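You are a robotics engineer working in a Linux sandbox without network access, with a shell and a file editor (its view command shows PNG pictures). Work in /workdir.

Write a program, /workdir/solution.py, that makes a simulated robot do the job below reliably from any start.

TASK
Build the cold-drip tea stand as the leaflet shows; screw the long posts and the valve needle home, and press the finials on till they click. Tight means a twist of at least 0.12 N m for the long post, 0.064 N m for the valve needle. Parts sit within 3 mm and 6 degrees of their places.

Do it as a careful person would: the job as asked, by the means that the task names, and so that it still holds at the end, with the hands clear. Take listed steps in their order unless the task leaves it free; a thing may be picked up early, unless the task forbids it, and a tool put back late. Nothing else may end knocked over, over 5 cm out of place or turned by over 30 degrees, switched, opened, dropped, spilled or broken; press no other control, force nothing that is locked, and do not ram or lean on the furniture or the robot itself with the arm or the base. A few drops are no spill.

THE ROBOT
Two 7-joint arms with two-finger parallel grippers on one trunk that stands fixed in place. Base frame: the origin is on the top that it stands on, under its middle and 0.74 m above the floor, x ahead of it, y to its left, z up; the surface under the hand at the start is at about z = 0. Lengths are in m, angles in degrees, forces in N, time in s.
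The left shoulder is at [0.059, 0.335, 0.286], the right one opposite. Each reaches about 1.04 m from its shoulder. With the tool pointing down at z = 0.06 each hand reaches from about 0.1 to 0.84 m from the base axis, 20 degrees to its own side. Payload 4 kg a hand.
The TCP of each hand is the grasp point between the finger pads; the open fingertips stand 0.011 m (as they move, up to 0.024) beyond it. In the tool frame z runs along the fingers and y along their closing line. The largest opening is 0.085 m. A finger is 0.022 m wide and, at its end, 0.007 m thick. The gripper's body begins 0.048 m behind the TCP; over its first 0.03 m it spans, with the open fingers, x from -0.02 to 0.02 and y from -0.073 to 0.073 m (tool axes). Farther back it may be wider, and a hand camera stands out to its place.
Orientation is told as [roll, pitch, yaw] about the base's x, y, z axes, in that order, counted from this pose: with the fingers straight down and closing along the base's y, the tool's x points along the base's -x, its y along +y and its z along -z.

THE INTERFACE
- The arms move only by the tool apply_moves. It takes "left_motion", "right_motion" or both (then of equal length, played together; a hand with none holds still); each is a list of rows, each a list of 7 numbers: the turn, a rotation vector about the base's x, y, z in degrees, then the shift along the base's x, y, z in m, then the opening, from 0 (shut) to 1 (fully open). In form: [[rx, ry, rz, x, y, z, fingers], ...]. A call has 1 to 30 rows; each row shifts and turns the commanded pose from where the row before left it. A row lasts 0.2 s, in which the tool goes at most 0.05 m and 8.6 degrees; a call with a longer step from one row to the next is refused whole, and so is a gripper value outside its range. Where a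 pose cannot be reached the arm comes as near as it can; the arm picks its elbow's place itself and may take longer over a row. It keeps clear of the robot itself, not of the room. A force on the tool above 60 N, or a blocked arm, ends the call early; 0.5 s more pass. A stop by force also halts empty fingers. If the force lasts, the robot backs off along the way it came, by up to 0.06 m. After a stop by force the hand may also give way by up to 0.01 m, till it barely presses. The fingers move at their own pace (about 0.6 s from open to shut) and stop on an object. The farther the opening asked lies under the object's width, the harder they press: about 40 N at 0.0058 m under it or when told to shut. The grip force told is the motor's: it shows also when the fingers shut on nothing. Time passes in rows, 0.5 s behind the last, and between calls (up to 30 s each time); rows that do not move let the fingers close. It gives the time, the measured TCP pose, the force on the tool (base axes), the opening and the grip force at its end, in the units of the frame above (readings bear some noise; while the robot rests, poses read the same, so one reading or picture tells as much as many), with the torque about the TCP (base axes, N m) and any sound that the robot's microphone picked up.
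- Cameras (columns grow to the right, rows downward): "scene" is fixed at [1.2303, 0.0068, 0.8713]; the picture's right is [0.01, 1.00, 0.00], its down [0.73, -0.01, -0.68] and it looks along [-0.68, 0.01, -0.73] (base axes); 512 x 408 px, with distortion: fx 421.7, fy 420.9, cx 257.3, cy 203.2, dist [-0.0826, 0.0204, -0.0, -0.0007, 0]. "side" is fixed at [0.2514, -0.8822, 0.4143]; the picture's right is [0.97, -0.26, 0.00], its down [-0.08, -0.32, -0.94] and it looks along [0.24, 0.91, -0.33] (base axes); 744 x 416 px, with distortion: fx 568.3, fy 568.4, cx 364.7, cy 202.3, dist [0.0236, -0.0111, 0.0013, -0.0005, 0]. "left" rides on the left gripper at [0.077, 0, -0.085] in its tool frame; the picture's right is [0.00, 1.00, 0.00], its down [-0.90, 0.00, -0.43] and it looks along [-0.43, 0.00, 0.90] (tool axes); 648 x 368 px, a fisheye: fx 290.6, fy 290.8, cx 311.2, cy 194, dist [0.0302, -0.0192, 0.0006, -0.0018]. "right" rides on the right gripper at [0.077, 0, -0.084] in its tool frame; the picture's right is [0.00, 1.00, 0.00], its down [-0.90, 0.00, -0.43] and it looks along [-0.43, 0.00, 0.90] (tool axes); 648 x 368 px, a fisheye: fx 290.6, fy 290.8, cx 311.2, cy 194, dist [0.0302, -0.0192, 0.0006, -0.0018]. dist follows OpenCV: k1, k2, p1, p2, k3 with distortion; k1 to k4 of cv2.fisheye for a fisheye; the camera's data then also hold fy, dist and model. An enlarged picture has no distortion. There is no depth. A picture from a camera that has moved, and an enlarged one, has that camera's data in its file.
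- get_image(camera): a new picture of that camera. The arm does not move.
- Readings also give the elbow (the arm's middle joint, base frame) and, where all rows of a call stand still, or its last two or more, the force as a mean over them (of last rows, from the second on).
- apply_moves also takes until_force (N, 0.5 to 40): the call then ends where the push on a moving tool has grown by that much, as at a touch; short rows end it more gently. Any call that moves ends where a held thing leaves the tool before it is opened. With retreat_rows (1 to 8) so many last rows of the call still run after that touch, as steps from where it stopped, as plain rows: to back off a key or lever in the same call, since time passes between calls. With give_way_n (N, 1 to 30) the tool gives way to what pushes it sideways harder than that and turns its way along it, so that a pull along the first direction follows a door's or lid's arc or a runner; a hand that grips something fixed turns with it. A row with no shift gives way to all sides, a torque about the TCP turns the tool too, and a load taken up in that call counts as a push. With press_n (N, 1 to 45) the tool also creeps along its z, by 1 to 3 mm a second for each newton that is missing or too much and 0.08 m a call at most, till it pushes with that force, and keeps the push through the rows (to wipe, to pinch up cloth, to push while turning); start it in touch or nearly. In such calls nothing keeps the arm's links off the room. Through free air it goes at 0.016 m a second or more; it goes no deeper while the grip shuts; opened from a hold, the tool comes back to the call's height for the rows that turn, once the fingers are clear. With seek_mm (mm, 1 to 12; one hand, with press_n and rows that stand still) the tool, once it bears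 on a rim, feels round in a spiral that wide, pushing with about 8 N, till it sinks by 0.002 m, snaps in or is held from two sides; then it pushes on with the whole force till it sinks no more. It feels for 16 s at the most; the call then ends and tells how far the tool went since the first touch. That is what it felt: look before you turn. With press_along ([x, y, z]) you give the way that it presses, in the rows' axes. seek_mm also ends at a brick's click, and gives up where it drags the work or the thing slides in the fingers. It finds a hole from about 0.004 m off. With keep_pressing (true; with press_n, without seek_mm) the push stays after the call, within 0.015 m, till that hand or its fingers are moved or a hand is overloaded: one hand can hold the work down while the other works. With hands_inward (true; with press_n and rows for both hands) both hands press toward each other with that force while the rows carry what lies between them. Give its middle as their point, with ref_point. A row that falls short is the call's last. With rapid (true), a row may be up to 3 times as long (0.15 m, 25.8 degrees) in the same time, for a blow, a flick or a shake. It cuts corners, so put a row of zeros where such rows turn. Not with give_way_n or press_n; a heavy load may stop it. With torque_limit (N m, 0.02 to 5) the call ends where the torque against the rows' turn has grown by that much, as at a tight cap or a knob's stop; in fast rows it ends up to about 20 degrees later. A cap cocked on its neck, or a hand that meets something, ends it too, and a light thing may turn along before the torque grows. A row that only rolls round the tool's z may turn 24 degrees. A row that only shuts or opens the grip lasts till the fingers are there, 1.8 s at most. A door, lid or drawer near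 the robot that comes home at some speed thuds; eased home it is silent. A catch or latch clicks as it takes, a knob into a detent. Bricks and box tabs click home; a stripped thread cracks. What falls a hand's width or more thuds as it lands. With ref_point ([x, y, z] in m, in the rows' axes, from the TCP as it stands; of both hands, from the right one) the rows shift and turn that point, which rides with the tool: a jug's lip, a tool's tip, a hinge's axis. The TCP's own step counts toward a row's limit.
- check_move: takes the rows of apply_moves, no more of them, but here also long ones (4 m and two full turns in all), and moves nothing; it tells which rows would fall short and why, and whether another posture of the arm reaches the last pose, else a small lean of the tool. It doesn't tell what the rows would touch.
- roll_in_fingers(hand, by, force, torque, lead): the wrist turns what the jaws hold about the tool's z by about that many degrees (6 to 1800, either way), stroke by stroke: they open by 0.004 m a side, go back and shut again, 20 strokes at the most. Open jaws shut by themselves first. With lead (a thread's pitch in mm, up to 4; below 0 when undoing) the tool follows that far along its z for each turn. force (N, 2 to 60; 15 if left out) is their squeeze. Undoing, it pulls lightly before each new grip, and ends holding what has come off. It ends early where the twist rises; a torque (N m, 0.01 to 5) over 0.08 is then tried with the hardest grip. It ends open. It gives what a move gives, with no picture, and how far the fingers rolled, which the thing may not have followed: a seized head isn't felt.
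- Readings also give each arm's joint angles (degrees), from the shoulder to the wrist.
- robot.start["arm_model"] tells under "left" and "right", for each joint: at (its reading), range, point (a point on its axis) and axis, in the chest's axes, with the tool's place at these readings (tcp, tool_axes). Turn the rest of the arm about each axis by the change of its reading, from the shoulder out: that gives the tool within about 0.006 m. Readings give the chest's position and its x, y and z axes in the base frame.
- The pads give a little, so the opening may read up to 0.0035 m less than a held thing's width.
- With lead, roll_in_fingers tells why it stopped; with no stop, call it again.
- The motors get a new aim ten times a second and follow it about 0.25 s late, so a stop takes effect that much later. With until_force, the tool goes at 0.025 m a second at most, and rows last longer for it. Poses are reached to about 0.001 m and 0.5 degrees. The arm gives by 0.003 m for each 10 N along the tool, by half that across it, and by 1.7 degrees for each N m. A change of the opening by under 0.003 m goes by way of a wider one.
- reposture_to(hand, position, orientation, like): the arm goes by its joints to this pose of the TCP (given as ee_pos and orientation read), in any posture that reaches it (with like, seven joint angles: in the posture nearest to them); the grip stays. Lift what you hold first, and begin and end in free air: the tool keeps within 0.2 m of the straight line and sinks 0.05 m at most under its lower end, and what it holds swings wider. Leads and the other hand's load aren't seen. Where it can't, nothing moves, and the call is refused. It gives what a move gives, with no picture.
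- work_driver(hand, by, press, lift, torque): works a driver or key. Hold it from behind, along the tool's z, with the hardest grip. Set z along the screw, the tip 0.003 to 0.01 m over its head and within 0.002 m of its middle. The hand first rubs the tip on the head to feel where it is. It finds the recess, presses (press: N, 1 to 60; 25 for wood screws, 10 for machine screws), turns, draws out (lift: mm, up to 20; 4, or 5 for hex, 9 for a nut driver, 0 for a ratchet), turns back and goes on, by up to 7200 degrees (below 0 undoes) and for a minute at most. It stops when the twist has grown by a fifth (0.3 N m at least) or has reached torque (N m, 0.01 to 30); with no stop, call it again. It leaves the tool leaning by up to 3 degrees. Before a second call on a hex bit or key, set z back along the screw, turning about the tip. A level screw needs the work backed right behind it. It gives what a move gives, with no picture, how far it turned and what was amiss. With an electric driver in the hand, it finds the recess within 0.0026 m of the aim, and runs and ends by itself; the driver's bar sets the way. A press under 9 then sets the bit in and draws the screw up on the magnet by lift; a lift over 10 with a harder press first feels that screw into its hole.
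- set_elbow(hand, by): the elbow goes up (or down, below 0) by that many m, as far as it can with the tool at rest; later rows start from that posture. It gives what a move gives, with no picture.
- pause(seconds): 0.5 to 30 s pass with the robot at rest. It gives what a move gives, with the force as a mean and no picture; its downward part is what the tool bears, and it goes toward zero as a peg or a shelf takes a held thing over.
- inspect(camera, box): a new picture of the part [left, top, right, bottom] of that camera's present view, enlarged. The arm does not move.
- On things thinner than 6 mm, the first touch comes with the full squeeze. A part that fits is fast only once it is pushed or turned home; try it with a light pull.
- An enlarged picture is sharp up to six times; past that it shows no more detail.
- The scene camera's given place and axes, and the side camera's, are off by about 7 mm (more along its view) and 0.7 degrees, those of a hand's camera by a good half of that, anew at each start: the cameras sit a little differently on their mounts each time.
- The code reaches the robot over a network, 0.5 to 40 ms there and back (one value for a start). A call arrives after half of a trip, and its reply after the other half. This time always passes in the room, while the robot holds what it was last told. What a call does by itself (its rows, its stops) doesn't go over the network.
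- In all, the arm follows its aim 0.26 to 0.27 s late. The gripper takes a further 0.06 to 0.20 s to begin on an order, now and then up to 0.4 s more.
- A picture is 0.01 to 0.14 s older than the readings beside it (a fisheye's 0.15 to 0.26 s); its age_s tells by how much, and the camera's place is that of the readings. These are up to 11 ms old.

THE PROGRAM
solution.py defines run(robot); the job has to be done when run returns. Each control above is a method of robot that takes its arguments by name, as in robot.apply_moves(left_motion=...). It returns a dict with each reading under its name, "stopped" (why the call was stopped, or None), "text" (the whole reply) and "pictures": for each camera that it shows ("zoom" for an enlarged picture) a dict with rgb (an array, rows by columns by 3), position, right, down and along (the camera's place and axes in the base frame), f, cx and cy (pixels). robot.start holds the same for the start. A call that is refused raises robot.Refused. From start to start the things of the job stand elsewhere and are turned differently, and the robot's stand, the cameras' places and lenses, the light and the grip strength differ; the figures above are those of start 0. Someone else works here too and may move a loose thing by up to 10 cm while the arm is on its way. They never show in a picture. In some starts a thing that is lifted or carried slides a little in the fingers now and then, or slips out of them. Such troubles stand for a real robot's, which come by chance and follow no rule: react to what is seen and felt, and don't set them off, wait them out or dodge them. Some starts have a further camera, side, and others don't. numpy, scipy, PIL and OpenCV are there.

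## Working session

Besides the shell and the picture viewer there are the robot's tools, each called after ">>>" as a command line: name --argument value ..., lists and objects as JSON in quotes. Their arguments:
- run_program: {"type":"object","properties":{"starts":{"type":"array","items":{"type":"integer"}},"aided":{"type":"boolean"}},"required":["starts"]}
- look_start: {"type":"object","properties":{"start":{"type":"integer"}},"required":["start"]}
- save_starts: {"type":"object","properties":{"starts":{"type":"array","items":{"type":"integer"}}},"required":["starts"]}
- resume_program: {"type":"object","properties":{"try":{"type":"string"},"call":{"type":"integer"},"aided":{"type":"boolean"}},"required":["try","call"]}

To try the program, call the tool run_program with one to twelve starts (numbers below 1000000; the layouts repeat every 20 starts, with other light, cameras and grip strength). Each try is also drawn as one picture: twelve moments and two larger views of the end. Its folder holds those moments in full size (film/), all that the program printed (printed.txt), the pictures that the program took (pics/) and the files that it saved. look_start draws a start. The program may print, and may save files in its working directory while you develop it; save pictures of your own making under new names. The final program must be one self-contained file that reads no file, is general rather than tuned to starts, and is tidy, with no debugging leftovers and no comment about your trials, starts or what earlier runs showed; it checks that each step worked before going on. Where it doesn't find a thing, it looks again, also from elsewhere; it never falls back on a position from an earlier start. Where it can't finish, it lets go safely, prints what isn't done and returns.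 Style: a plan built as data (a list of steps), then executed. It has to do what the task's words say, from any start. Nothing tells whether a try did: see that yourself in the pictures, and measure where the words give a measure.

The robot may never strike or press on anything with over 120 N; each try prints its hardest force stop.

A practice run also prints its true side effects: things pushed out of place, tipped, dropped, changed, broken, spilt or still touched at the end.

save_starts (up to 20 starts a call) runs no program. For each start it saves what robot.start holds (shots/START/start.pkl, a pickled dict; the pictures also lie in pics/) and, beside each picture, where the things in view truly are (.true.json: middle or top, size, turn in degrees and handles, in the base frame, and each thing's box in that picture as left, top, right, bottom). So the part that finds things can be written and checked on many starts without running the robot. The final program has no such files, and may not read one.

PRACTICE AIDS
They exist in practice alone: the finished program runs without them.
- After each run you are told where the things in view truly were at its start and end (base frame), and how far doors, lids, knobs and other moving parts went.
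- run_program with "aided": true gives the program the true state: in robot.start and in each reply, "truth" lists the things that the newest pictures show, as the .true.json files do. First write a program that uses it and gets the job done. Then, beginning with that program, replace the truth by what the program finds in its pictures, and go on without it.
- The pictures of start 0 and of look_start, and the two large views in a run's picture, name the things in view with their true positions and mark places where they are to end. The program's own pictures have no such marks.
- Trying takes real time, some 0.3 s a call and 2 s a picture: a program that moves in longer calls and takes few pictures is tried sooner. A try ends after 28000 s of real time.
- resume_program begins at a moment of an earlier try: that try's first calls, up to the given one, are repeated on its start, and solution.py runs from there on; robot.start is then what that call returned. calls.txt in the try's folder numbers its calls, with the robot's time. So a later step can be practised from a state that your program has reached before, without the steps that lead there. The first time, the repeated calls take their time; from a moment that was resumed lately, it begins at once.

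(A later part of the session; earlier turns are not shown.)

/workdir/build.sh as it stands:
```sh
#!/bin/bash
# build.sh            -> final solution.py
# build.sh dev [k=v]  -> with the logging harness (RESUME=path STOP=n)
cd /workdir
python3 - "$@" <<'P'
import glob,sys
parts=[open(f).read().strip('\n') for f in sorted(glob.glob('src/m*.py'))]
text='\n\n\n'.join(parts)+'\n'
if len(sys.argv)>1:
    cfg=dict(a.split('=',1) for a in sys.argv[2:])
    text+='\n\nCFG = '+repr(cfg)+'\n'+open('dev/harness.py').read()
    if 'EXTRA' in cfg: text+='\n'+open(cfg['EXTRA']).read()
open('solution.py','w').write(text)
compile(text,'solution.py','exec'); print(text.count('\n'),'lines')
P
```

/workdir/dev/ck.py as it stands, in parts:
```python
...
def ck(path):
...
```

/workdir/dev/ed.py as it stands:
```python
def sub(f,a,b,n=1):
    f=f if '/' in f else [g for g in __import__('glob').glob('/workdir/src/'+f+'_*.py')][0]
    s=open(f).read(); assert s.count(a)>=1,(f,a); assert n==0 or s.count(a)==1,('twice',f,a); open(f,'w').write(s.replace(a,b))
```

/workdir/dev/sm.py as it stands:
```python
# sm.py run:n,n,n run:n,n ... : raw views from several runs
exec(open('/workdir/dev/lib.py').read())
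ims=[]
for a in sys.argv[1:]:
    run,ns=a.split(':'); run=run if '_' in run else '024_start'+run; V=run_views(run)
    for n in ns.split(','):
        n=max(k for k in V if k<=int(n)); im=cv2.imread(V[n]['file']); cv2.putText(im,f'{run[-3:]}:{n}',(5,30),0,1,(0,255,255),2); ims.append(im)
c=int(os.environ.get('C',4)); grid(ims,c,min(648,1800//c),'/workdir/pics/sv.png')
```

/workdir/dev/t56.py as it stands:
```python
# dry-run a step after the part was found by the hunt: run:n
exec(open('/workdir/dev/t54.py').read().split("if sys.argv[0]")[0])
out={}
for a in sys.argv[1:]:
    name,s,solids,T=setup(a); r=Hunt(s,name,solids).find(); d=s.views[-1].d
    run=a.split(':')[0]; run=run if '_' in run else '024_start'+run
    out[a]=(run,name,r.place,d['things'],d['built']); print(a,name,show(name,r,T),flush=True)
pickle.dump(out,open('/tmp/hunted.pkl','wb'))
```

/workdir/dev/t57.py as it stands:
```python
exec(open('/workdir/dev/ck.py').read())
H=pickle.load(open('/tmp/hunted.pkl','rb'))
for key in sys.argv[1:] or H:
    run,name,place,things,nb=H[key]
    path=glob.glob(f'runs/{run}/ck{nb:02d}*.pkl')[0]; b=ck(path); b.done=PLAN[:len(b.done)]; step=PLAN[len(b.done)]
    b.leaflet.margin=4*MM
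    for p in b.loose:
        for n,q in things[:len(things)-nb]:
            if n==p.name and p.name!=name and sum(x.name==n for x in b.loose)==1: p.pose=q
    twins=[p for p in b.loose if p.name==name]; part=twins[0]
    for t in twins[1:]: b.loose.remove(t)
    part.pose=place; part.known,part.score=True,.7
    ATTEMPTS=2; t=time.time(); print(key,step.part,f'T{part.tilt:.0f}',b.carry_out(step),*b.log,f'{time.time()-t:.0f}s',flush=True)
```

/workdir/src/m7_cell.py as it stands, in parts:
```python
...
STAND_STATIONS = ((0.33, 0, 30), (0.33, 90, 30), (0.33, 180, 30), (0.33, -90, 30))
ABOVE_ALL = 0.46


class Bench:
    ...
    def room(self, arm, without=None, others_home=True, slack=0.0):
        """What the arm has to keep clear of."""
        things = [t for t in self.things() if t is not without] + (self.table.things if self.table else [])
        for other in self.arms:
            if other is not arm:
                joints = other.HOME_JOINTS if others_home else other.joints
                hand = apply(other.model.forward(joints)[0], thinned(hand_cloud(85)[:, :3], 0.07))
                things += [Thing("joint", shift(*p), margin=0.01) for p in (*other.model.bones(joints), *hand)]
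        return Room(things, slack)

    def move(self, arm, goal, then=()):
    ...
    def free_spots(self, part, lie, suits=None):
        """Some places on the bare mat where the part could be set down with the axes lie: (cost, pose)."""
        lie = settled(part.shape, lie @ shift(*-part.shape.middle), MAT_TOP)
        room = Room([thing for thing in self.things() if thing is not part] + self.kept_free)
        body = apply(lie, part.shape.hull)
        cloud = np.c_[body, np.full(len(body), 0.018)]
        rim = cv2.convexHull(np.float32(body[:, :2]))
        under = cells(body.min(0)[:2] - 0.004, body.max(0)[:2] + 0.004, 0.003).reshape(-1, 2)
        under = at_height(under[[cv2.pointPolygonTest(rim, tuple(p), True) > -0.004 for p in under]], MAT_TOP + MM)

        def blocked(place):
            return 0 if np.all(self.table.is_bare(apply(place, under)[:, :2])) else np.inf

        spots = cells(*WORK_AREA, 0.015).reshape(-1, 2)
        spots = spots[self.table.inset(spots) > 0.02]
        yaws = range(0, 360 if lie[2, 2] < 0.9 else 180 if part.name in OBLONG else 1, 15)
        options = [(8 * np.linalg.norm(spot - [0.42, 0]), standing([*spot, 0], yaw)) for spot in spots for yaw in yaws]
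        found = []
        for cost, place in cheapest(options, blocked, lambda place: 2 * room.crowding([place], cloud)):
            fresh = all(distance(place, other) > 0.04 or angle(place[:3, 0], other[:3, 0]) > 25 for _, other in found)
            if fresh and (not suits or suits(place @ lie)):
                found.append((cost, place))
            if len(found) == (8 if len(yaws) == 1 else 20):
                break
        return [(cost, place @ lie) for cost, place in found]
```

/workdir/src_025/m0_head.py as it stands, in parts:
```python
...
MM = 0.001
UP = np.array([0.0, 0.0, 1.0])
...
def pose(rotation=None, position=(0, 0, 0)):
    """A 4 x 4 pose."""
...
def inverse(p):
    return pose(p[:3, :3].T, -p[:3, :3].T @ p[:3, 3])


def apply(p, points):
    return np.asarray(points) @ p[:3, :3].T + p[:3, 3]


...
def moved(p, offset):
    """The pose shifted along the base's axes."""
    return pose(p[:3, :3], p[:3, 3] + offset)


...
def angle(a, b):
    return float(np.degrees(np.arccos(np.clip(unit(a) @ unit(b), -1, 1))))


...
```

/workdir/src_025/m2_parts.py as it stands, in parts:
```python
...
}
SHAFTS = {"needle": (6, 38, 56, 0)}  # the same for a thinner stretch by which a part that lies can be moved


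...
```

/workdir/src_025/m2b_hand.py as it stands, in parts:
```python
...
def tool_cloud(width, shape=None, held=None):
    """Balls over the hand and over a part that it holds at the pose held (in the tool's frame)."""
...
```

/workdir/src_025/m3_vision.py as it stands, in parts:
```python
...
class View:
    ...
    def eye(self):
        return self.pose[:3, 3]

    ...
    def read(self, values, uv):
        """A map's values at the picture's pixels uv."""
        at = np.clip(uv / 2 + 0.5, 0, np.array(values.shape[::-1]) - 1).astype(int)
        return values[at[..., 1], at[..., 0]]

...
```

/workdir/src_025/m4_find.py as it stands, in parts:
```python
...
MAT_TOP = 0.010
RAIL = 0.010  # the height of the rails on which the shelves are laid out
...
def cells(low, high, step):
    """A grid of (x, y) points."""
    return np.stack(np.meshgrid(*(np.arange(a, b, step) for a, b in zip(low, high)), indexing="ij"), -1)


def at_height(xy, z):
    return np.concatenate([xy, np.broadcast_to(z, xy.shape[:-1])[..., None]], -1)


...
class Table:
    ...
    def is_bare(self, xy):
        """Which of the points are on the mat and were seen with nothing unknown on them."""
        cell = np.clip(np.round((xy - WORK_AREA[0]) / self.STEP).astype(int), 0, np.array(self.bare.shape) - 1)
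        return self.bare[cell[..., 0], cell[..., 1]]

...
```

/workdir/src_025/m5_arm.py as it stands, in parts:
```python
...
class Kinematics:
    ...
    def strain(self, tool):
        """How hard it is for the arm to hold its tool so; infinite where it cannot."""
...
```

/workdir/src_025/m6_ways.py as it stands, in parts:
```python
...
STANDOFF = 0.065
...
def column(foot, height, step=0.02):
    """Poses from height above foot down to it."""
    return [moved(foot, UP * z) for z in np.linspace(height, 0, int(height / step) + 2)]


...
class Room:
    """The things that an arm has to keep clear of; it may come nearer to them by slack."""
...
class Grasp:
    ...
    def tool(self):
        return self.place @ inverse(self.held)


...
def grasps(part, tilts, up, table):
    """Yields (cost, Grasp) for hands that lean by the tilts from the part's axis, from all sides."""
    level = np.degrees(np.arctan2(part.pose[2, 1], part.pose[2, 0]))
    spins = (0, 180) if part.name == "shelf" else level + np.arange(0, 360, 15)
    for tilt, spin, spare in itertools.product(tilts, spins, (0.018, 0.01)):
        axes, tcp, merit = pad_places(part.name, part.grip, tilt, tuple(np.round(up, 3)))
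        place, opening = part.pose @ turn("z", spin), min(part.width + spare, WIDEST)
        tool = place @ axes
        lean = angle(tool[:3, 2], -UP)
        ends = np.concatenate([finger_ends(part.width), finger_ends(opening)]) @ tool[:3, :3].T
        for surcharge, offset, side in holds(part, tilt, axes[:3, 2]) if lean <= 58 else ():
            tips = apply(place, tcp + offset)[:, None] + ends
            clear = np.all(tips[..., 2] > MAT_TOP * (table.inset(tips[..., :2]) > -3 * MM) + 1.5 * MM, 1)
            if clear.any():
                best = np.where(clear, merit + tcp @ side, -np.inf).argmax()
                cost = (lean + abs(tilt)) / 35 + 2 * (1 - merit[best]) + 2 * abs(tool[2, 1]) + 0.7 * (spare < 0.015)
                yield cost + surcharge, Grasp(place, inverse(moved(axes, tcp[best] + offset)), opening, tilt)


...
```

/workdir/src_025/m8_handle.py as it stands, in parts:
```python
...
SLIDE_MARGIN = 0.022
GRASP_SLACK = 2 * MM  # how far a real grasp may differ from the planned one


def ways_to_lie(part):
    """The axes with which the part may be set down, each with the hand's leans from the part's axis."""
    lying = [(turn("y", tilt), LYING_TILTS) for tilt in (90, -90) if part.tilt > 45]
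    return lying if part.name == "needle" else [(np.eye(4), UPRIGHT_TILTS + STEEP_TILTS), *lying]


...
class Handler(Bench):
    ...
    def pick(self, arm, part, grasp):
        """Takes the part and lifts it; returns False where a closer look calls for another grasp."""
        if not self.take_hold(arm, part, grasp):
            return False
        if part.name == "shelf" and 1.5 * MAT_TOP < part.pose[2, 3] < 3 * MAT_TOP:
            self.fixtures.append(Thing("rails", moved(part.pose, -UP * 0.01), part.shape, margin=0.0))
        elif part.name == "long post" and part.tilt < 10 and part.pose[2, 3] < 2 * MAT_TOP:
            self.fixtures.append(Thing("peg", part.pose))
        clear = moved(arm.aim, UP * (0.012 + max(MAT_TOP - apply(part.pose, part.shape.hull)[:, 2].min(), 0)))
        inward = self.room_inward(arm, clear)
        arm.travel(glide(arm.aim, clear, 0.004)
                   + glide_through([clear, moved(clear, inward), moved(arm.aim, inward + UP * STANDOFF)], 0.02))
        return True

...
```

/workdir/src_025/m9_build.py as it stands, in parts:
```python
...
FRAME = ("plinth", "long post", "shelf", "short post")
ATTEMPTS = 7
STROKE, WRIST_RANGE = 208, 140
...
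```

View /workdir/pics/sc4.png

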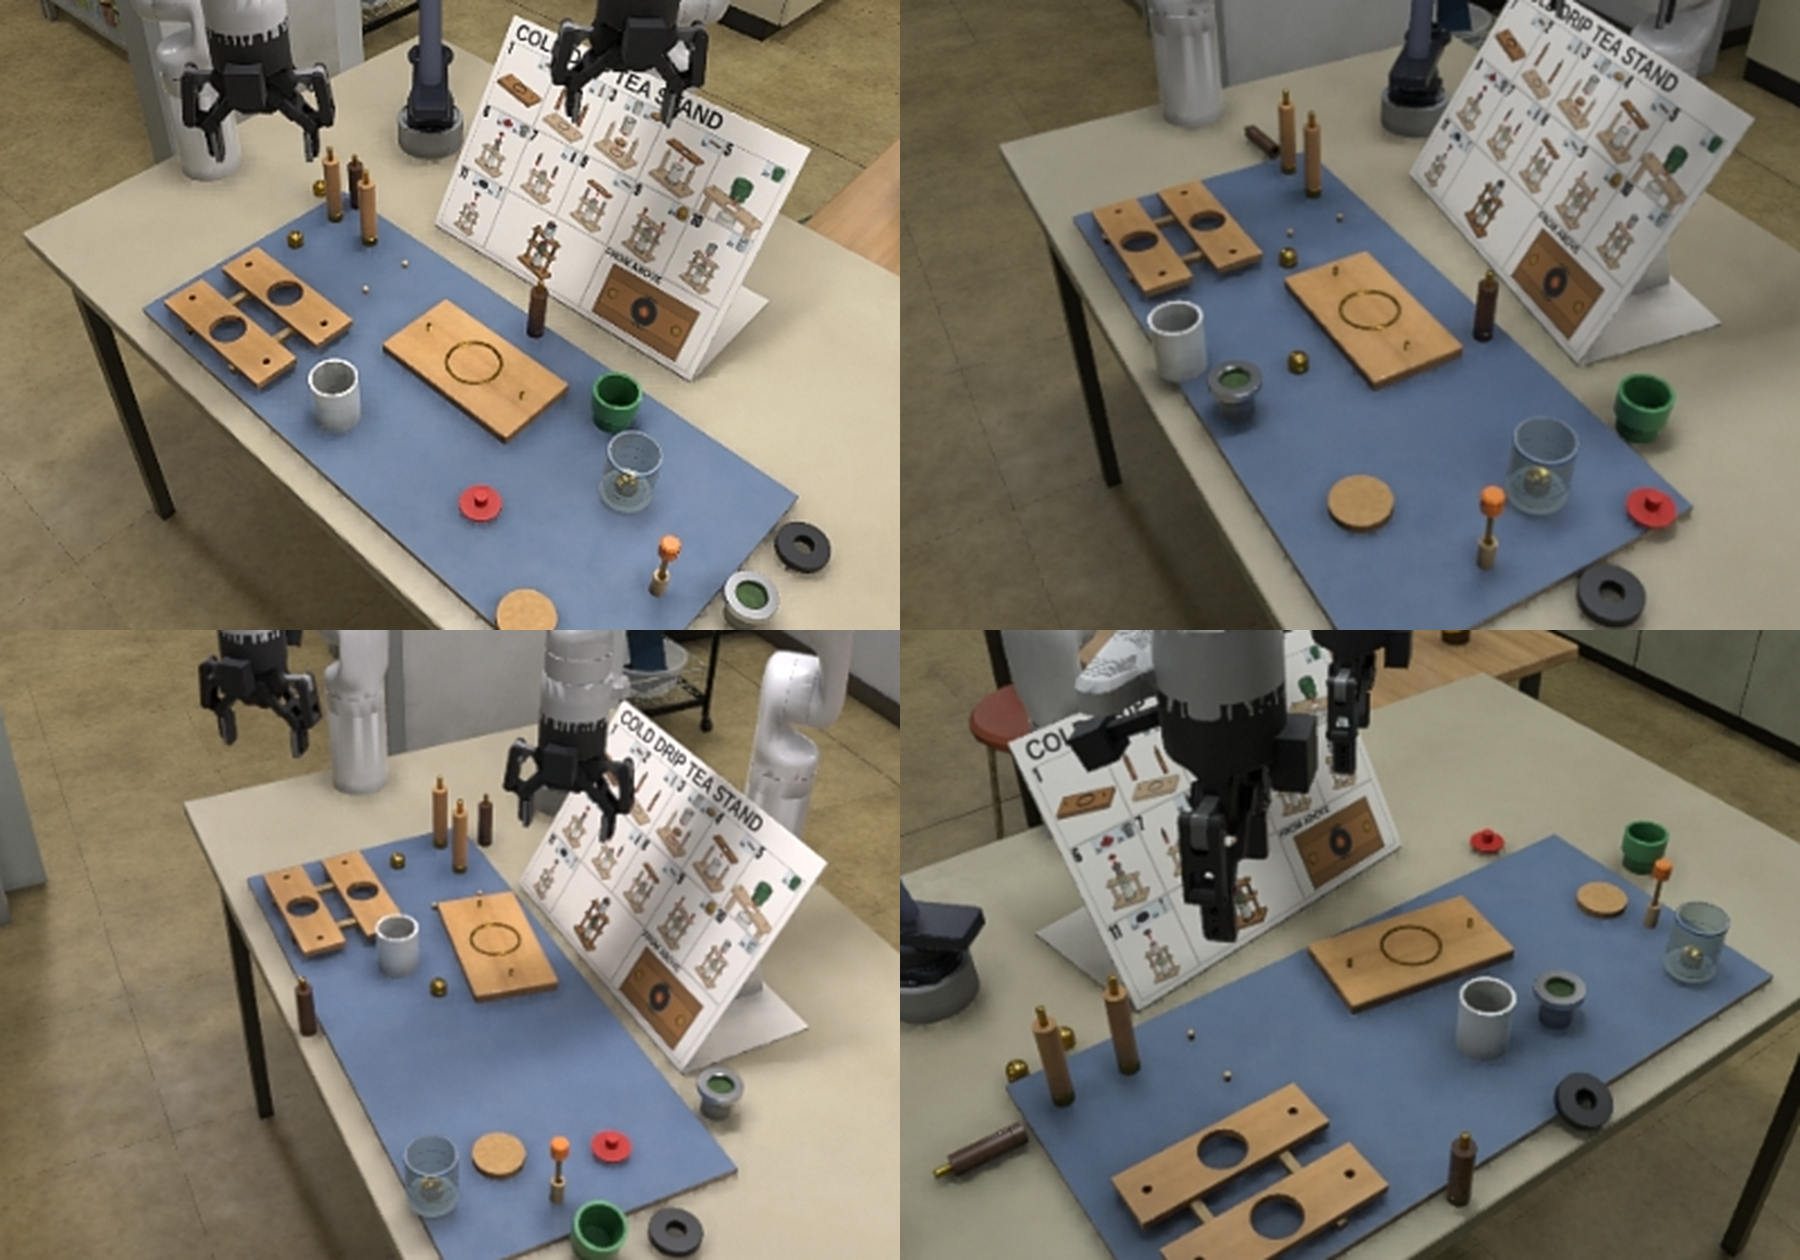

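```bash
cd /workdir; python3 - <<'E'
exec(open('/workdir/dev/ed.py').read())
sub('m8','''        if part.name == "shelf" and 1.5 * MAT_TOP < part.pose[2, 3] < 3 * MAT_TOP:''','''        if part.name == "shelf" and part.tilt < 2 and abs(part.pose[2, 3] - MAT_TOP - RAIL) < 3 * MM:''')
sub('m8','''moved(part.pose, -UP * 0.01), part.shape, margin=0.0))''','''moved(part.pose, -UP * RAIL), part.shape, margin=0.0))''')
sub('m2_','''SHAFTS = {"needle": (6, 38, 56, 0)}  # the same for a thinner stretch by which a part that lies can be moved
''','''# The same for the stretch by which a long part that lies in a tight spot can be moved.
SHAFTS = {"needle": (6, 38, 56, 0), "long post": (8, 106, 120, 0), "short post": (8, 76, 87, 0)}
''')
sub('m6','''    for tilt, spin, spare in itertools.product(tilts, spins, (0.018, 0.01)):''','''    spares = (0.01, 0.005) if part.by_shaft else (0.018, 0.01)
    for tilt, spin, spare in itertools.product(tilts, spins, spares):''')
sub('m6','''                cost = (lean + abs(tilt)) / 35 + 2 * (1 - merit[best]) + 2 * abs(tool[2, 1]) + 0.7 * (spare < 0.015)
''','''                cost = (lean + abs(tilt)) / 35 + 2 * (1 - merit[best]) + 2 * abs(tool[2, 1]) + 88 * (0.018 - spare)
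''')
sub('m7','''        under = cells(body.min(0)[:2] - 0.004, body.max(0)[:2] + 0.004, 0.003).reshape(-1, 2)
        under = at_height(under[[cv2.pointPolygonTest(rim, tuple(p), True) > -0.004 for p in under]], MAT_TOP + MM)

        def blocked(place):
            return 0 if np.all(self.table.is_bare(apply(place, under)[:, :2])) else np.inf
''','''        around = cells(body.min(0)[:2] - FINGER_ROOM, body.max(0)[:2] + FINGER_ROOM, 0.003).reshape(-1, 2)
        gaps, around = -np.array([cv2.pointPolygonTest(rim, tuple(p), True) for p in around]), at_height(around, 0.0)

        def blocked(place):
            gap = gaps[~self.table.is_bare(apply(place, around)[:, :2])].min(initial=FINGER_ROOM)
            return 1.5 * (1 - gap / FINGER_ROOM) if gap > 0.004 else np.inf
''')
sub('m7','''ABOVE_ALL = 0.46
''','''ABOVE_ALL = 0.46
FINGER_ROOM = 0.024
''')
sub('m9','ATTEMPTS = 7','ATTEMPTS = 9')
E
cat dev/ed.py; grep -n "RAIL\b" src/*.py; ./build.sh dev; grep -n "> study" runs/025_start289/log.txt | cut -c1-150 | tail -4;  grep -n "> study" runs/025_start291/log.txt | cut -c1-150| tail -4
```

```text
def sub(f,a,b,n=1):
    f=f if '/' in f else [g for g in __import__('glob').glob('/workdir/src/'+f+'_*.py')][0]
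    s=open(f).read(); assert s.count(a)>=1,(f,a); assert n==0 or s.count(a)==1,('twice',f,a); open(f,'w').write(s.replace(a,b))
src/m4_find.py:4:RAIL = 0.010  # the height of the rails on which the shelves are laid out
src/m4_find.py:256:        for floor in itertools.compress((0.0, MAT_TOP, MAT_TOP + RAIL), (beside, on_mat, name == "shelf")):
src/m8_handle.py:149:        if part.name == "shelf" and part.tilt < 2 and abs(part.pose[2, 3] - MAT_TOP - RAIL) < 3 * MM:
src/m8_handle.py:150:            self.fixtures.append(Thing("rails", moved(part.pose, -UP * RAIL), part.shape, margin=0.0))
2708 lines
1124:[ 615 1131.5]     > study needle(448.5,206.9,2.9 z=(-0.705,-0.700,0.114) h-135.2)s0.77
1146:[ 627 1176.4]     > study needle(447.8,208.3,6.6 z=(-0.700,-0.713,0.035) h-134.4)s0.63
1169:[ 640 1221.8]     > study needle(448.6,206.8,2.8 z=(-0.706,-0.700,0.111) h-137.7)s0.75
1191:[ 652 1266.7]     > study needle(448.5,206.7,2.9 z=(-0.705,-0.701,0.108) h-137.1)s0.74
601:[ 220  504.5]     > study long post(333.1,92.7,10.6 z=(0.618,0.786,0.003) h-38.0)s0.66
693:[ 233  558.2]     > study long post(333.4,92.7,11.2 z=(0.619,0.786,0.007) h-37.9)s0.66
779:[ 246  609.4]     > study long post(333.1,92.9,10.2 z=(0.620,0.784,0.010) h-37.8)s0.66
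874:[ 259  661.4]     > study long post(332.9,92.6,11.0 z=(0.620,0.785,0.002) h-38.2)s0.66Traceback (most recent call last):
  File "<stdin>", line 4, in <module>
  File "<string>", line 2, in sub
IndexError: list index out of range
```

```bash
cd /workdir; python3 - <<'E'
exec(open('/workdir/dev/ed.py').read())
sub('m2','''SHAFTS = {"needle": (6, 38, 56, 0)}  # the same for a thinner stretch by which a part that lies can be moved
''','''# The same for the thin stretch by which a long part that lies in a tight spot can be moved.
SHAFTS = {"needle": (6, 38, 56, 0), "long post": (8, 106, 120, 0), "short post": (8, 76, 87, 0)}
''')
sub('m6','''    for tilt, spin, spare in itertools.product(tilts, spins, (0.018, 0.01)):''','''    spares = (0.01, 0.005) if part.by_shaft else (0.018, 0.01)
    for tilt, spin, spare in itertools.product(tilts, spins, spares):''')
sub('m6','''                cost = (lean + abs(tilt)) / 35 + 2 * (1 - merit[best]) + 2 * abs(tool[2, 1]) + 0.7 * (spare < 0.015)
''','''                cost = (lean + abs(tilt)) / 35 + 2 * (1 - merit[best]) + 2 * abs(tool[2, 1]) + 88 * (0.018 - spare)
''')
sub('m7','''        under = cells(body.min(0)[:2] - 0.004, body.max(0)[:2] + 0.004, 0.003).reshape(-1, 2)
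        under = at_height(under[[cv2.pointPolygonTest(rim, tuple(p), True) > -0.004 for p in under]], MAT_TOP + MM)

        def blocked(place):
            return 0 if np.all(self.table.is_bare(apply(place, under)[:, :2])) else np.inf
''','''        around = cells(body.min(0)[:2] - FINGER_ROOM, body.max(0)[:2] + FINGER_ROOM, 0.003).reshape(-1, 2)
        gaps, around = -np.array([cv2.pointPolygonTest(rim, tuple(p), True) for p in around]), at_height(around, 0.0)

        def blocked(place):
            gap = gaps[~self.table.is_bare(apply(place, around)[:, :2])].min(initial=FINGER_ROOM)
            return 1.5 * (1 - gap / FINGER_ROOM) if gap > 0.004 else np.inf
''')
sub('m7','''ABOVE_ALL = 0.46
''','''ABOVE_ALL = 0.46
FINGER_ROOM = 0.024
''')
sub('m9','ATTEMPTS = 7','ATTEMPTS = 9')
E
./build.sh dev; cat dev/t54.py | head -40; time OMP_NUM_THREADS=1 python3 dev/t56.py 025_start289:615 025_start291:220; time OMP_NUM_THREADS=1 python3 dev/t57.py
```

```text
2712 lines
# study + hunt on logged studies: run:n[:other name]
exec(open('/workdir/dev/t51.py').read().split("if __name__")[0])
def setup(a):
    run,n,*other=a.split(':'); run=run if '_' in run else '024_start'+run
    name,vs,things,built,T,onstand,spot=case(run,int(n)); table=table_of(run)
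    if not vs: return None
    d=vs[-1].d; leaflet=[Thing(n,p) for n,p in d['things'] if n=='leaflet']
    line=[l for l in open(f'runs/{run}/log.txt') if ' look ' in l and int(l[1:5])==vs[0].n][0]
    mid=np.array([float(x) for x in re.search(r'look \w+ \[(.*?)\]',line)[1].split()])*MM; reach=max(.04,int(re.search(r' r(\d+)',line)[1])*MM-.04)
    things=[x for x in things if x in built or not (x.name==name and (np.linalg.norm(x.middle-mid)<0.003 or onstand and np.linalg.norm(x.pose[:3,3]-spot)<.002))]
    name=other[0] if other else name
    s=Search(vs,table,mid[:2]-reach,mid[:2]+reach,.002,built)
    for x in leaflet+things: s.claim(x)
    T=[t for v in vs for t in (v.d['truth']['things'] if isinstance(v.d['truth'],dict) else v.d['truth']) if NAMES.get(t['name'])==name and np.linalg.norm(np.array(t['centre'])-mid)<.2]
    return name,s,[*table.things,*leaflet,*things],T
def show(name,r,T):
    if r.place is None: return 'none'
    c=apply(r.place,SHAPES[name].middle); t=min(T,key=lambda t:np.linalg.norm(c-t['centre'])) if T else None
    return f"s{r.score:.2f} T{angle(r.place[:3,2],UP):.0f}"+(f"/{t['tilt']} e{np.linalg.norm(c-t['centre'])*1000:.1f}" if t else f' {c.round(3)}')
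if sys.argv[0].endswith('t54.py'):
  ims=[]
  for a in sys.argv[1:]:
    name,s,solids,T=setup(a); t0=time.time(); r0=s.study(name); t1=time.time(); r=Hunt(s,name,solids).find()
    import resource
    print(a,name,'| study',show(name,r0,T),f'{t1-t0:.0f}s | hunt',show(name,r,T),f'{time.time()-t1:.0f}s',resource.getrusage(0).ru_maxrss//1024,flush=True)
    if r.place is not None: ims+=[crop(v,apply(r.place,SHAPES[name].middle),SHAPES[name].reach*1.5,[(SHAPES[name],r.place)]) for v in (s.views*3)[:3]]
  grid(ims,6,300,os.environ.get('OUT','pics/sv.png'))
025_start289:615 needle s0.67 T79 [0.416 0.174 0.003]
025_start291:220 long post s0.66 T90/90 e0.8
needle: no hand can take it
needle: no hand can take it
025_start289:615 needle T79 False  49s
long post: no hand can take it
long post: no hand can take it
025_start291:220 long post T90 False  78s
real	0m14.083s
user	0m14.025s
sys	0m0.111s

real	2m7.466s
user	2m5.635s
sys	0m0.162s
```

```bash
cd /workdir; grep -n " look " runs/025_start289/log.txt | sed -n '/ 61[5-9] \| 62[0-6] /p' | cut -c1-120; grep " look " runs/025_start291/log.txt | sed -n '/\[ 22[0-9] /p' | cut -c1-120; cat dev/t50.py | head -50
```

```text
1126:[ 618 1134.3]       look left [417. 175.   8.] r86 dist269 f862
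1128:[ 621 1137.8]       look left [417. 175.   8.] r86 dist220 f691
1131:[ 625 1148.5]       look left [417. 175.   8.] r86 dist280 f905
[ 223  507.5]       look left [370. 140.  11.] r101 dist269 f716
[ 226  510.7]       look left [370. 140.  11.] r101 dist220 f580
# how often a part that lies in the gutter (or anywhere) can be grasped
exec(open('/workdir/dev/ck.py').read())
rng=np.random.default_rng(0); paths=sorted(glob.glob('runs/02[12]_start*/ck*.pkl')); res={}
def feasible(b,part):
    room=b.room(b.arms[0],without=part); room=Room([t for t in room.things if t.name!='joint'])
    for lie,tilts in ways_to_lie(part):
        for c,g in sorted(grasps(part,tilts,lie[2,:3],b.table),key=lambda x:x[0]):
            if min(a.model.strain(g.tool)+a.model.strain(moved(g.tool,UP*STANDOFF)) for a in b.arms)==np.inf: continue
            cloud,poses=tool_cloud(g.opening),column(g.tool,STANDOFF)
            if room.crowding(poses,cloud)<np.inf and min(part.shape.gap(apply(inverse(part.pose)@p,cloud[:,:3])).min() for p in poses)>=0: return True
    return False
mode=sys.argv[1]; n=0
while n<int(sys.argv[2]):
    path=paths[rng.integers(len(paths))]; k=int(path.split('/ck')[1][:2])
    if k>=17 or PLAN[k].part in('shelf','coaster','lid','spreader'): continue
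    b=ck(path); part=[p for p in b.loose if p.name==PLAN[k].part][0]; L=b.leaflet.pose; b.leaflet.margin=float(os.environ.get('M',6))*MM
    for _ in range(300):
        tilt={'strainer':76,'needle':85}.get(part.name,90)
        if mode=='gutter':
            xy=apply(L,[rng.uniform(-.2,.2),-.153,0])[:2]-unit(L[:2,1])*rng.uniform(0,.08); yaw=heading(L)+rng.choice([0,180])+rng.normal()*15
        else: xy=part.middle[:2]+rng.normal(size=2)*.07; yaw=rng.uniform(0,360)
        floor=MAT_TOP*(b.table.inset(xy)>0)
        if mode=='gutter' and floor or not b.table.bears(xy): continue
        P=settled(part.shape,standing([*xy,0],yaw)@turn('y',tilt)@shift(*-part.shape.middle),floor); pts=apply(P,part.shape.hull)
        if all(t.shape.gap(apply(inverse(t.pose),pts)).min()>-.6*MM for t in b.things()+b.table.things if t is not part): break
    else: continue
    part.pose=P; n+=1; b.loose=[part] if os.environ.get('ALONE') else b.loose
    res.setdefault(part.name,[]).append(feasible(b,part))
print(mode,{k:f'{sum(v)}/{len(v)}' for k,v in sorted(res.items())},sum(sum(v) for v in res.values()),n)
```

```bash
cd /workdir; python3 dev/sm.py 025_start289:618,621,625 025_start291:223,226
```

```text
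(no output)
```

View /workdir/pics/sv.png

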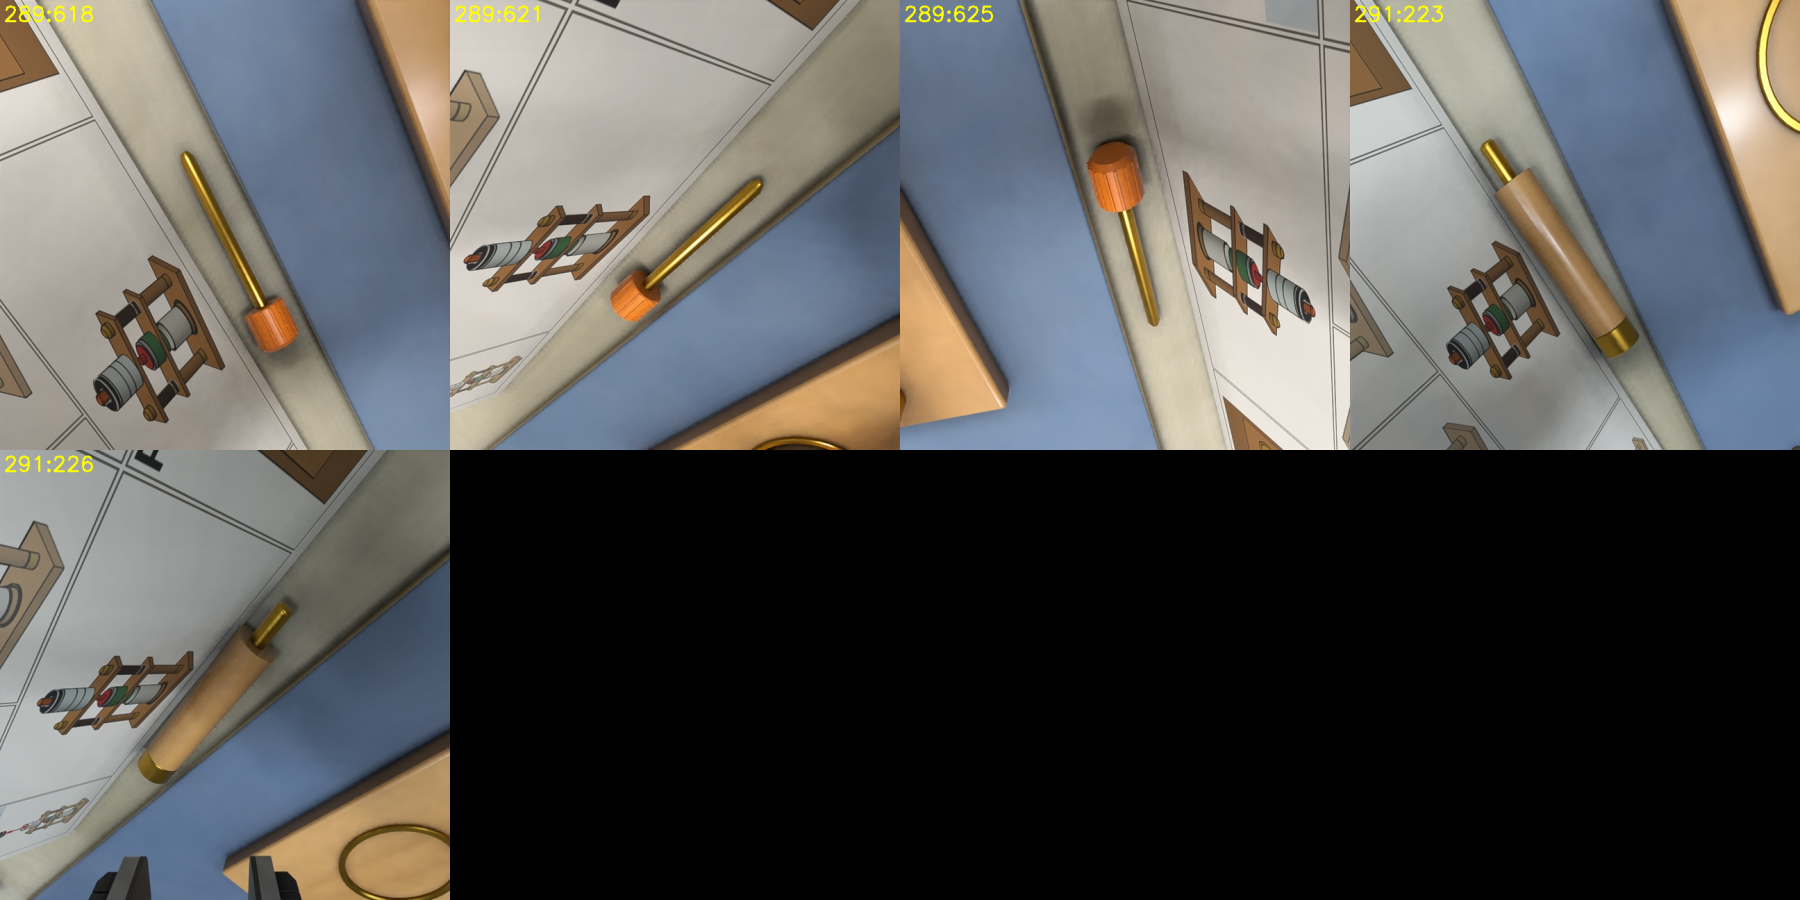

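```bash
cd /workdir; cat > dev/t59.py <<'E'
exec(open('/workdir/dev/ck.py').read())
H=pickle.load(open('/tmp/hunted.pkl','rb'))
for key in sys.argv[1:] or H:
    run,name,place,things,nb=H[key]
    path=glob.glob(f'runs/{run}/ck{nb:02d}*.pkl')[0]; b=ck(path)
    print(key,'leaflet margin',b.leaflet.margin)
    part=[p for p in b.loose if p.name==name][0]; part.pose=place; part.by_shaft=True
    room=b.room(b.arms[0],without=part); room=Room([t for t in room.things if t.name!='joint'])
    rows=[]
    for lie,tilts in ways_to_lie(part):
        for c,g in grasps(part,tilts,lie[2,:3],b.table):
            st=min(a.model.strain(g.tool)+a.model.strain(moved(g.tool,UP*STANDOFF)) for a in b.arms)
            cloud,poses=tool_cloud(g.opening),column(g.tool,STANDOFF)
            gaps={t.name:round(x*1000,1) for t,x in room.gaps(np.array([apply(p,cloud[:,:3]) for p in poses]),cloud[:,3]) if x<.003}
            own=min(part.shape.gap(apply(inverse(part.pose)@p,cloud[:,:3])).min() for p in poses)
            rows.append((min([own*1000,*gaps.values()]),round(c,1),round(st,1),g.tilt,round(g.opening*1000),round(angle(g.tool[:3,2],-UP)),round(g.tool[2,1],2),round(own*1000,1),gaps,lie[2,:3].round()))
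    rows.sort(key=lambda r:-r[0])
    for r in rows[:10]: print(r)
E
OMP_NUM_THREADS=1 python3 dev/t59.py; grep -n "margin" src/m4_find.py src/m7_cell.py; sed -n 1,64p src/m2b_hand.py
```

```text
025_start289:615 leaflet margin 0.004
025_start291:220 leaflet margin 0.004
(np.float64(-1.0), np.float64(5.9), np.float64(1.1), -90, 18, 30, np.float64(0.5), np.float64(2.5), {'leaflet': np.float64(-1.0)}, array([-1.,  0.,  0.]))
(np.float64(-1.0), np.float64(5.9), np.float64(1.1), -90, 18, 30, np.float64(0.5), np.float64(2.5), {'leaflet': np.float64(-1.0)}, array([1., 0., 0.]))
(np.float64(-1.2), np.float64(5.9), np.float64(1.1), 90, 18, 30, np.float64(-0.5), np.float64(2.5), {'leaflet': np.float64(-1.2), 'table': np.float64(2.8)}, array([-1.,  0.,  0.]))
(np.float64(-1.2), np.float64(5.9), np.float64(1.1), 90, 18, 30, np.float64(-0.5), np.float64(2.5), {'leaflet': np.float64(-1.2), 'table': np.float64(2.8)}, array([1., 0., 0.]))
(np.float64(-1.7), np.float64(7.7), np.float64(1.0), 110, 13, 36, np.float64(-0.5), np.float64(2.5), {'leaflet': np.float64(-1.7), 'table': np.float64(2.0)}, array([-1.,  0.,  0.]))
(np.float64(-1.7), np.float64(7.7), np.float64(1.0), -110, 13, 36, np.float64(0.5), np.float64(2.5), {'leaflet': np.float64(-1.7), 'table': np.float64(2.0)}, array([-1.,  0.,  0.]))
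(np.float64(-1.7), np.float64(7.7), np.float64(1.0), 110, 13, 36, np.float64(-0.5), np.float64(2.5), {'leaflet': np.float64(-1.7), 'table': np.float64(2.0)}, array([1., 0., 0.]))
(np.float64(-1.7), np.float64(7.7), np.float64(1.0), -110, 13, 36, np.float64(0.5), np.float64(2.5), {'leaflet': np.float64(-1.7), 'table': np.float64(2.0)}, array([1., 0., 0.]))
(np.float64(-2.0), np.float64(5.8), np.float64(1.1), 90, 13, 30, np.float64(-0.5), np.float64(2.0), {'leaflet': np.float64(-2.0), 'table': np.float64(2.0)}, array([-1.,  0.,  0.]))
(np.float64(-2.0), np.float64(7.8), np.float64(1.0), 110, 18, 36, np.float64(-0.5), np.float64(5.0), {'leaflet': np.float64(-2.0), 'table': np.float64(1.8)}, array([-1.,  0.,  0.]))
src/m4_find.py:89:        self.things = [Thing("table", np.eye(4), margin=0.0), Thing("mat", self.mat, slab, margin=0.0)]
src/m4_find.py:149:    return Thing("leaflet", board(state), margin=4 * MM, score=score) if score > 0.25 else None
src/m7_cell.py:41:                things += [Thing("joint", shift(*p), margin=0.01) for p in (*other.model.bones(joints), *hand)]
# ---------------------------------------------------------------- the hand

DOWN = pose(np.diag([-1.0, 1.0, -1.0]))
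WIDEST = 0.085
PAD_HALF_WIDTH = 0.011
PALM = 0.043


def fingertip(width):
    """How far the fingertips stand beyond the TCP at this opening."""
    return np.sqrt(0.05715 ** 2 - (width / 2 - 0.005) ** 2) - 0.0321


def finger_ends(width):
    """The corners of the fingers' ends in the tool's frame."""
    return np.array([(x, side * (width / 2 + y), fingertip(width)) for x in (-PAD_HALF_WIDTH, PAD_HALF_WIDTH)
                     for y in (0, 7 * MM) for side in (-1, 1)])


def hand_blocks(width):
    """Convex blocks (corner lists, tool frame) that make up the hand: two fingers first, then the rest."""
    y, tip, shut = width / 2 / MM, fingertip(width) / MM, 1 - width / WIDEST

    def prism(low, high, outline, side=1):
        return np.array([(x, side * b, c) for x in (low, high) for b, c in outline]) * MM

    def box(low, high, half, top, bottom):
        return prism(low, high, [(-half, top), (half, top), (half, bottom), (-half, bottom)])

    def barrel(radius, top, bottom):
        return np.array([(radius * np.cos(a), radius * np.sin(a), z)
                         for a in np.arange(12) * np.pi / 6 for z in (top, bottom)]) * MM

    finger = [(y, tip), (y + 7, tip), (y + 14, tip - 30), (y, tip - 38)]
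    knuckle = [(y, tip - 38), (y + 14, tip - 30), (y + 32, tip - 47), (y + 32, tip - 56), (y + 2, tip - 50)]
    link = [(y + 2, tip - 46), (y + 32, tip - 52), (70 - 7 * shut, -90 + 24 * shut), (30, -92), (8, -76)]
    return [*(prism(-half, half, outline, side) for half, outline in ((11, finger), (14, knuckle), (19.5, link))
              for side in (-1, 1)),
            box(-22, 22, 20, -50, -90), box(-37, 37, 38, -70, -100), barrel(39, -85, -230), barrel(50, -230, -355),
            box(35, 90, 22, -83, -125), box(35, 82, 46, -122, -158), box(-59, -30, 16, -68, -112)]


@cache
def hand_cloud(millimetres):
    """Balls (x, y, z, radius) over the hand's surface at this opening."""
    balls = []
    for k, block in enumerate(hand_blocks(millimetres * MM)):
        spacing, radius = np.array((4, 0) if k < 2 else (9, 2) if k < 7 else (30, 8) if k == 9 else (16, 5)) * MM
        shares = np.array([(i, j, 16 - i - j) for i in range(17) for j in range(17 - i)]) / 16
        faces = (shares @ block[ConvexHull(block).simplices]).reshape(-1, 3)
        points = thinned(np.concatenate([block, faces]), spacing)
        balls.append(np.c_[points, np.full(len(points), radius)])
    return np.concatenate(balls)


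def tool_cloud(width, shape=None, held=None):
    """Balls over the hand and over a part that it holds at the pose held (in the tool's frame)."""
    hand = hand_cloud(round(width / MM))
    if shape is None:
        return hand
    points = apply(held, shape.hull)
    return np.concatenate([hand, np.c_[points, np.zeros(len(points))]])
```

```bash
cd /workdir; python3 - <<'E'
exec(open('/workdir/dev/ed.py').read())
sub('m7','''        return Room(things, slack)
''','''        return Room(things, GRASP_SLACK if without and without.by_shaft else slack)
''')
sub('m8','''GRASP_SLACK = 2 * MM  # how far a real grasp may differ from the planned one
''','')
sub('m7','''FINGER_ROOM = 0.024
''','''FINGER_ROOM = 0.024
GRASP_SLACK = 2 * MM  # how much of the margins a real grasp, or one in a tight spot, may use up
''')
import pickle, numpy as np
H=pickle.load(open('/tmp/hunted.pkl','rb'))
run,name,place,things,nb=H['025_start289:615']
z=np.array([-0.705,-0.700,0.114]); z/=np.linalg.norm(z); x=np.cross([0,0,1],z); x/=np.linalg.norm(x)
P=np.eye(4); P[:3,0]=x; P[:3,1]=np.cross(z,x); P[:3,2]=z; P[:3,3]=[.4485,.2069,.0029]
H['025_start289:615']=(run,name,P,things,nb); pickle.dump(H,open('/tmp/hunted.pkl','wb'))
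E
./build.sh dev; OMP_NUM_THREADS=1 python3 dev/t59.py 025_start289:615 | sed 's/np.float64//g'; (OMP_NUM_THREADS=1 python3 dev/t57.py 025_start289:615 &  OMP_NUM_THREADS=1 python3 dev/t57.py 025_start291:220; wait)
```

```text
2712 lines
025_start289:615 leaflet margin 0.004
((-0.3), (5.7), (1.0), 90, 11, 16, (0.26), (3.0), {'leaflet': (2.5), 'table': (1.5), 'mat': (-0.3)}, array([-1.,  0.,  0.]))
((-0.3), (5.6), (1.0), -90, 11, 16, (-0.26), (2.8), {'leaflet': (2.3), 'table': (1.5), 'mat': (-0.3)}, array([-1.,  0.,  0.]))
((-0.3), (7.8), (1.4), 110, 11, 30, (0.26), (1.0), {'leaflet': (2.5), 'table': (2.5), 'mat': (-0.3)}, array([-1.,  0.,  0.]))
((-0.3), (5.7), (1.0), 90, 11, 16, (0.26), (3.0), {'leaflet': (2.5), 'table': (1.5), 'mat': (-0.3)}, array([1., 0., 0.]))
((-0.3), (5.6), (1.0), -90, 11, 16, (-0.26), (2.8), {'leaflet': (2.3), 'table': (1.5), 'mat': (-0.3)}, array([1., 0., 0.]))
((-0.3), (7.8), (1.4), 110, 11, 30, (0.26), (1.0), {'leaflet': (2.5), 'table': (2.5), 'mat': (-0.3)}, array([1., 0., 0.]))
((-0.5), (6.2), (0.9), 50, 11, 36, (0.26), (2.5), {'leaflet': (1.6), 'shelf': (1.7), 'table': (1.8), 'mat': (-0.5)}, array([1., 0., 0.]))
((-0.8), (6.2), (0.9), -50, 11, 36, (-0.26), (2.5), {'leaflet': (1.6), 'shelf': (1.7), 'table': (1.8), 'mat': (-0.8)}, array([-1.,  0.,  0.]))
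((-0.8), (7.8), (1.1), -110, 11, 30, (-0.26), (1.0), {'leaflet': (2.2), 'table': (2.0), 'mat': (-0.8)}, array([-1.,  0.,  0.]))
((-0.8), (7.8), (1.1), -110, 11, 30, (-0.26), (1.0), {'leaflet': (2.2), 'table': (2.0), 'mat': (-0.8)}, array([1., 0., 0.]))
025_start289:615 needle T83 True  needl:L-90n (down T90) needl:L70 needl:L 24s
025_start291:220 long post T90 True  long :L-90n (down T90) long :L-60 (down T0) long :L 44s
```

```bash
cd /workdir; cat build.sh; grep -n "RESUME" -A22 dev/harness.py | head -70; ls runs/025_start289/ck* runs/025_start291/ck*; tail -5 runs/025_start289/calls.txt; grep -n "found needle\|take_stock\|TROUBLE\|DROP" runs/025_start289/log.txt | tail -12 | cut -c1-170;  grep -n "found long\|take_stock\|TROUBLE\|DROP" runs/025_start291/log.txt | tail -14 | cut -c1-170
```

```text
#!/bin/bash
# build.sh            -> final solution.py
# build.sh dev [k=v]  -> with the logging harness (RESUME=path STOP=n)
cd /workdir
python3 - "$@" <<'P'
import glob,sys
parts=[open(f).read().strip('\n') for f in sorted(glob.glob('src/m*.py'))]
text='\n\n\n'.join(parts)+'\n'
if len(sys.argv)>1:
    cfg=dict(a.split('=',1) for a in sys.argv[2:])
    text+='\n\nCFG = '+repr(cfg)+'\n'+open('dev/harness.py').read()
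    if 'EXTRA' in cfg: text+='\n'+open(cfg['EXTRA']).read()
open('solution.py','w').write(text)
compile(text,'solution.py','exec'); print(text.count('\n'),'lines')
P
132:    if "RESUME" in CFG:
133:        L = Loader(open("/workdir/" + CFG["RESUME"], "rb")); L.robot = robot; s.__dict__.update(L.load()); s.done = PLAN[:len(s.done)]
134-        if "after_resume" in globals(): after_resume(s, robot)
135-    else: _init(s, robot)
136-Builder.__init__ = init
137-_run = run
138-def run(robot):
139-    global print
140-    print = lambda *a, **kw: builtins.print(*a, **kw) if "file" in kw else say(*a)
141-    t = time.process_time()
142-    try: _run(Logged(robot))
143-    except Exception:
144-        log(traceback.format_exc()); builtins.print(traceback.format_exc()[-900:])
145-    builtins.print(f"clock {STATE['clock']:.0f} calls {STATE['n']} cpu {time.process_time()-t:.0f} mem {resource.getrusage(0).ru_maxrss//1024}")
runs/025_start289/ck01_79.pkl
runs/025_start289/ck02_129.pkl
runs/025_start289/ck03_182.pkl
runs/025_start289/ck04_226.pkl
runs/025_start289/ck05_249.pkl
runs/025_start289/ck06_267.pkl
runs/025_start289/ck07_290.pkl
runs/025_start289/ck08_309.pkl
runs/025_start289/ck09_327.pkl
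runs/025_start289/ck10_346.pkl
runs/025_start289/ck11_421.pkl
runs/025_start289/ck12_482.pkl
runs/025_start289/ck13_510.pkl
runs/025_start289/ck14_542.pkl
runs/025_start289/ck15_560.pkl
runs/025_start291/ck01_87.pkl
runs/025_start291/ck02_180.pkl
660 1280.0 s apply_moves
661 1283.5 s apply_moves
662 1283.6 s inspect
663 1305.7 s check_move
664 1311.3 s apply_moves
1133:[ 625 1148.5]           found needle(447.8,208.3,6.6 z=(-0.700,-0.713,0.035) h-134.4)s0.63 tilt88
1142:[ 627 1176.4]     < reposition TROUBLE no hand can take it
1143:[ 627 1176.4]   < fetch TROUBLE no hand can take it
1155:[ 637 1191.5]           found needle(448.6,206.8,2.8 z=(-0.706,-0.700,0.111) h-137.7)s0.75 tilt84
1165:[ 640 1221.8]     < reposition TROUBLE no hand can take it
1166:[ 640 1221.8]   < fetch TROUBLE no hand can take it
1178:[ 650 1238.5]           found needle(448.5,206.7,2.9 z=(-0.705,-0.701,0.108) h-137.1)s0.74 tilt84
1187:[ 652 1266.7]     < reposition TROUBLE no hand can take it
1188:[ 652 1266.7]   < fetch TROUBLE no hand can take it
1200:[ 662 1283.5]           found needle(448.6,206.7,2.8 z=(-0.706,-0.700,0.111) h-134.4)s0.73 tilt84
1209:[ 664 1311.3]     < reposition TROUBLE no hand can take it
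1210:[ 664 1311.3]   < fetch TROUBLE no hand can take it
597:[ 220  504.5]     < reposition TROUBLE no hand can take it
598:[ 220  504.5]   < fetch TROUBLE no hand can take it
679:[ 230  519.7]           found long post(333.4,92.7,11.2 z=(0.619,0.786,0.007) h-37.9)s0.66 tilt90
689:[ 233  558.2]     < reposition TROUBLE no hand can take it
690:[ 233  558.2]   < fetch TROUBLE no hand can take it
765:[ 243  573.4]           found long post(333.1,92.9,10.2 z=(0.620,0.784,0.010) h-37.8)s0.66 tilt89
775:[ 246  609.4]     < reposition TROUBLE no hand can take it
776:[ 246  609.4]   < fetch TROUBLE no hand can take it
860:[ 256  624.8]           found long post(332.9,92.6,11.0 z=(0.620,0.785,0.002) h-38.2)s0.66 tilt90
870:[ 259  661.4]     < reposition TROUBLE no hand can take it
871:[ 259  661.4]   < fetch TROUBLE no hand can take it
949:[ 269  676.6]           found long post(333.2,93.0,11.2 z=(0.620,0.785,0.003) h-38.2)s0.67 tilt90
959:[ 272  714.5]     < reposition TROUBLE no hand can take it
960:[ 272  714.5]   < fetch TROUBLE no hand can take it
```

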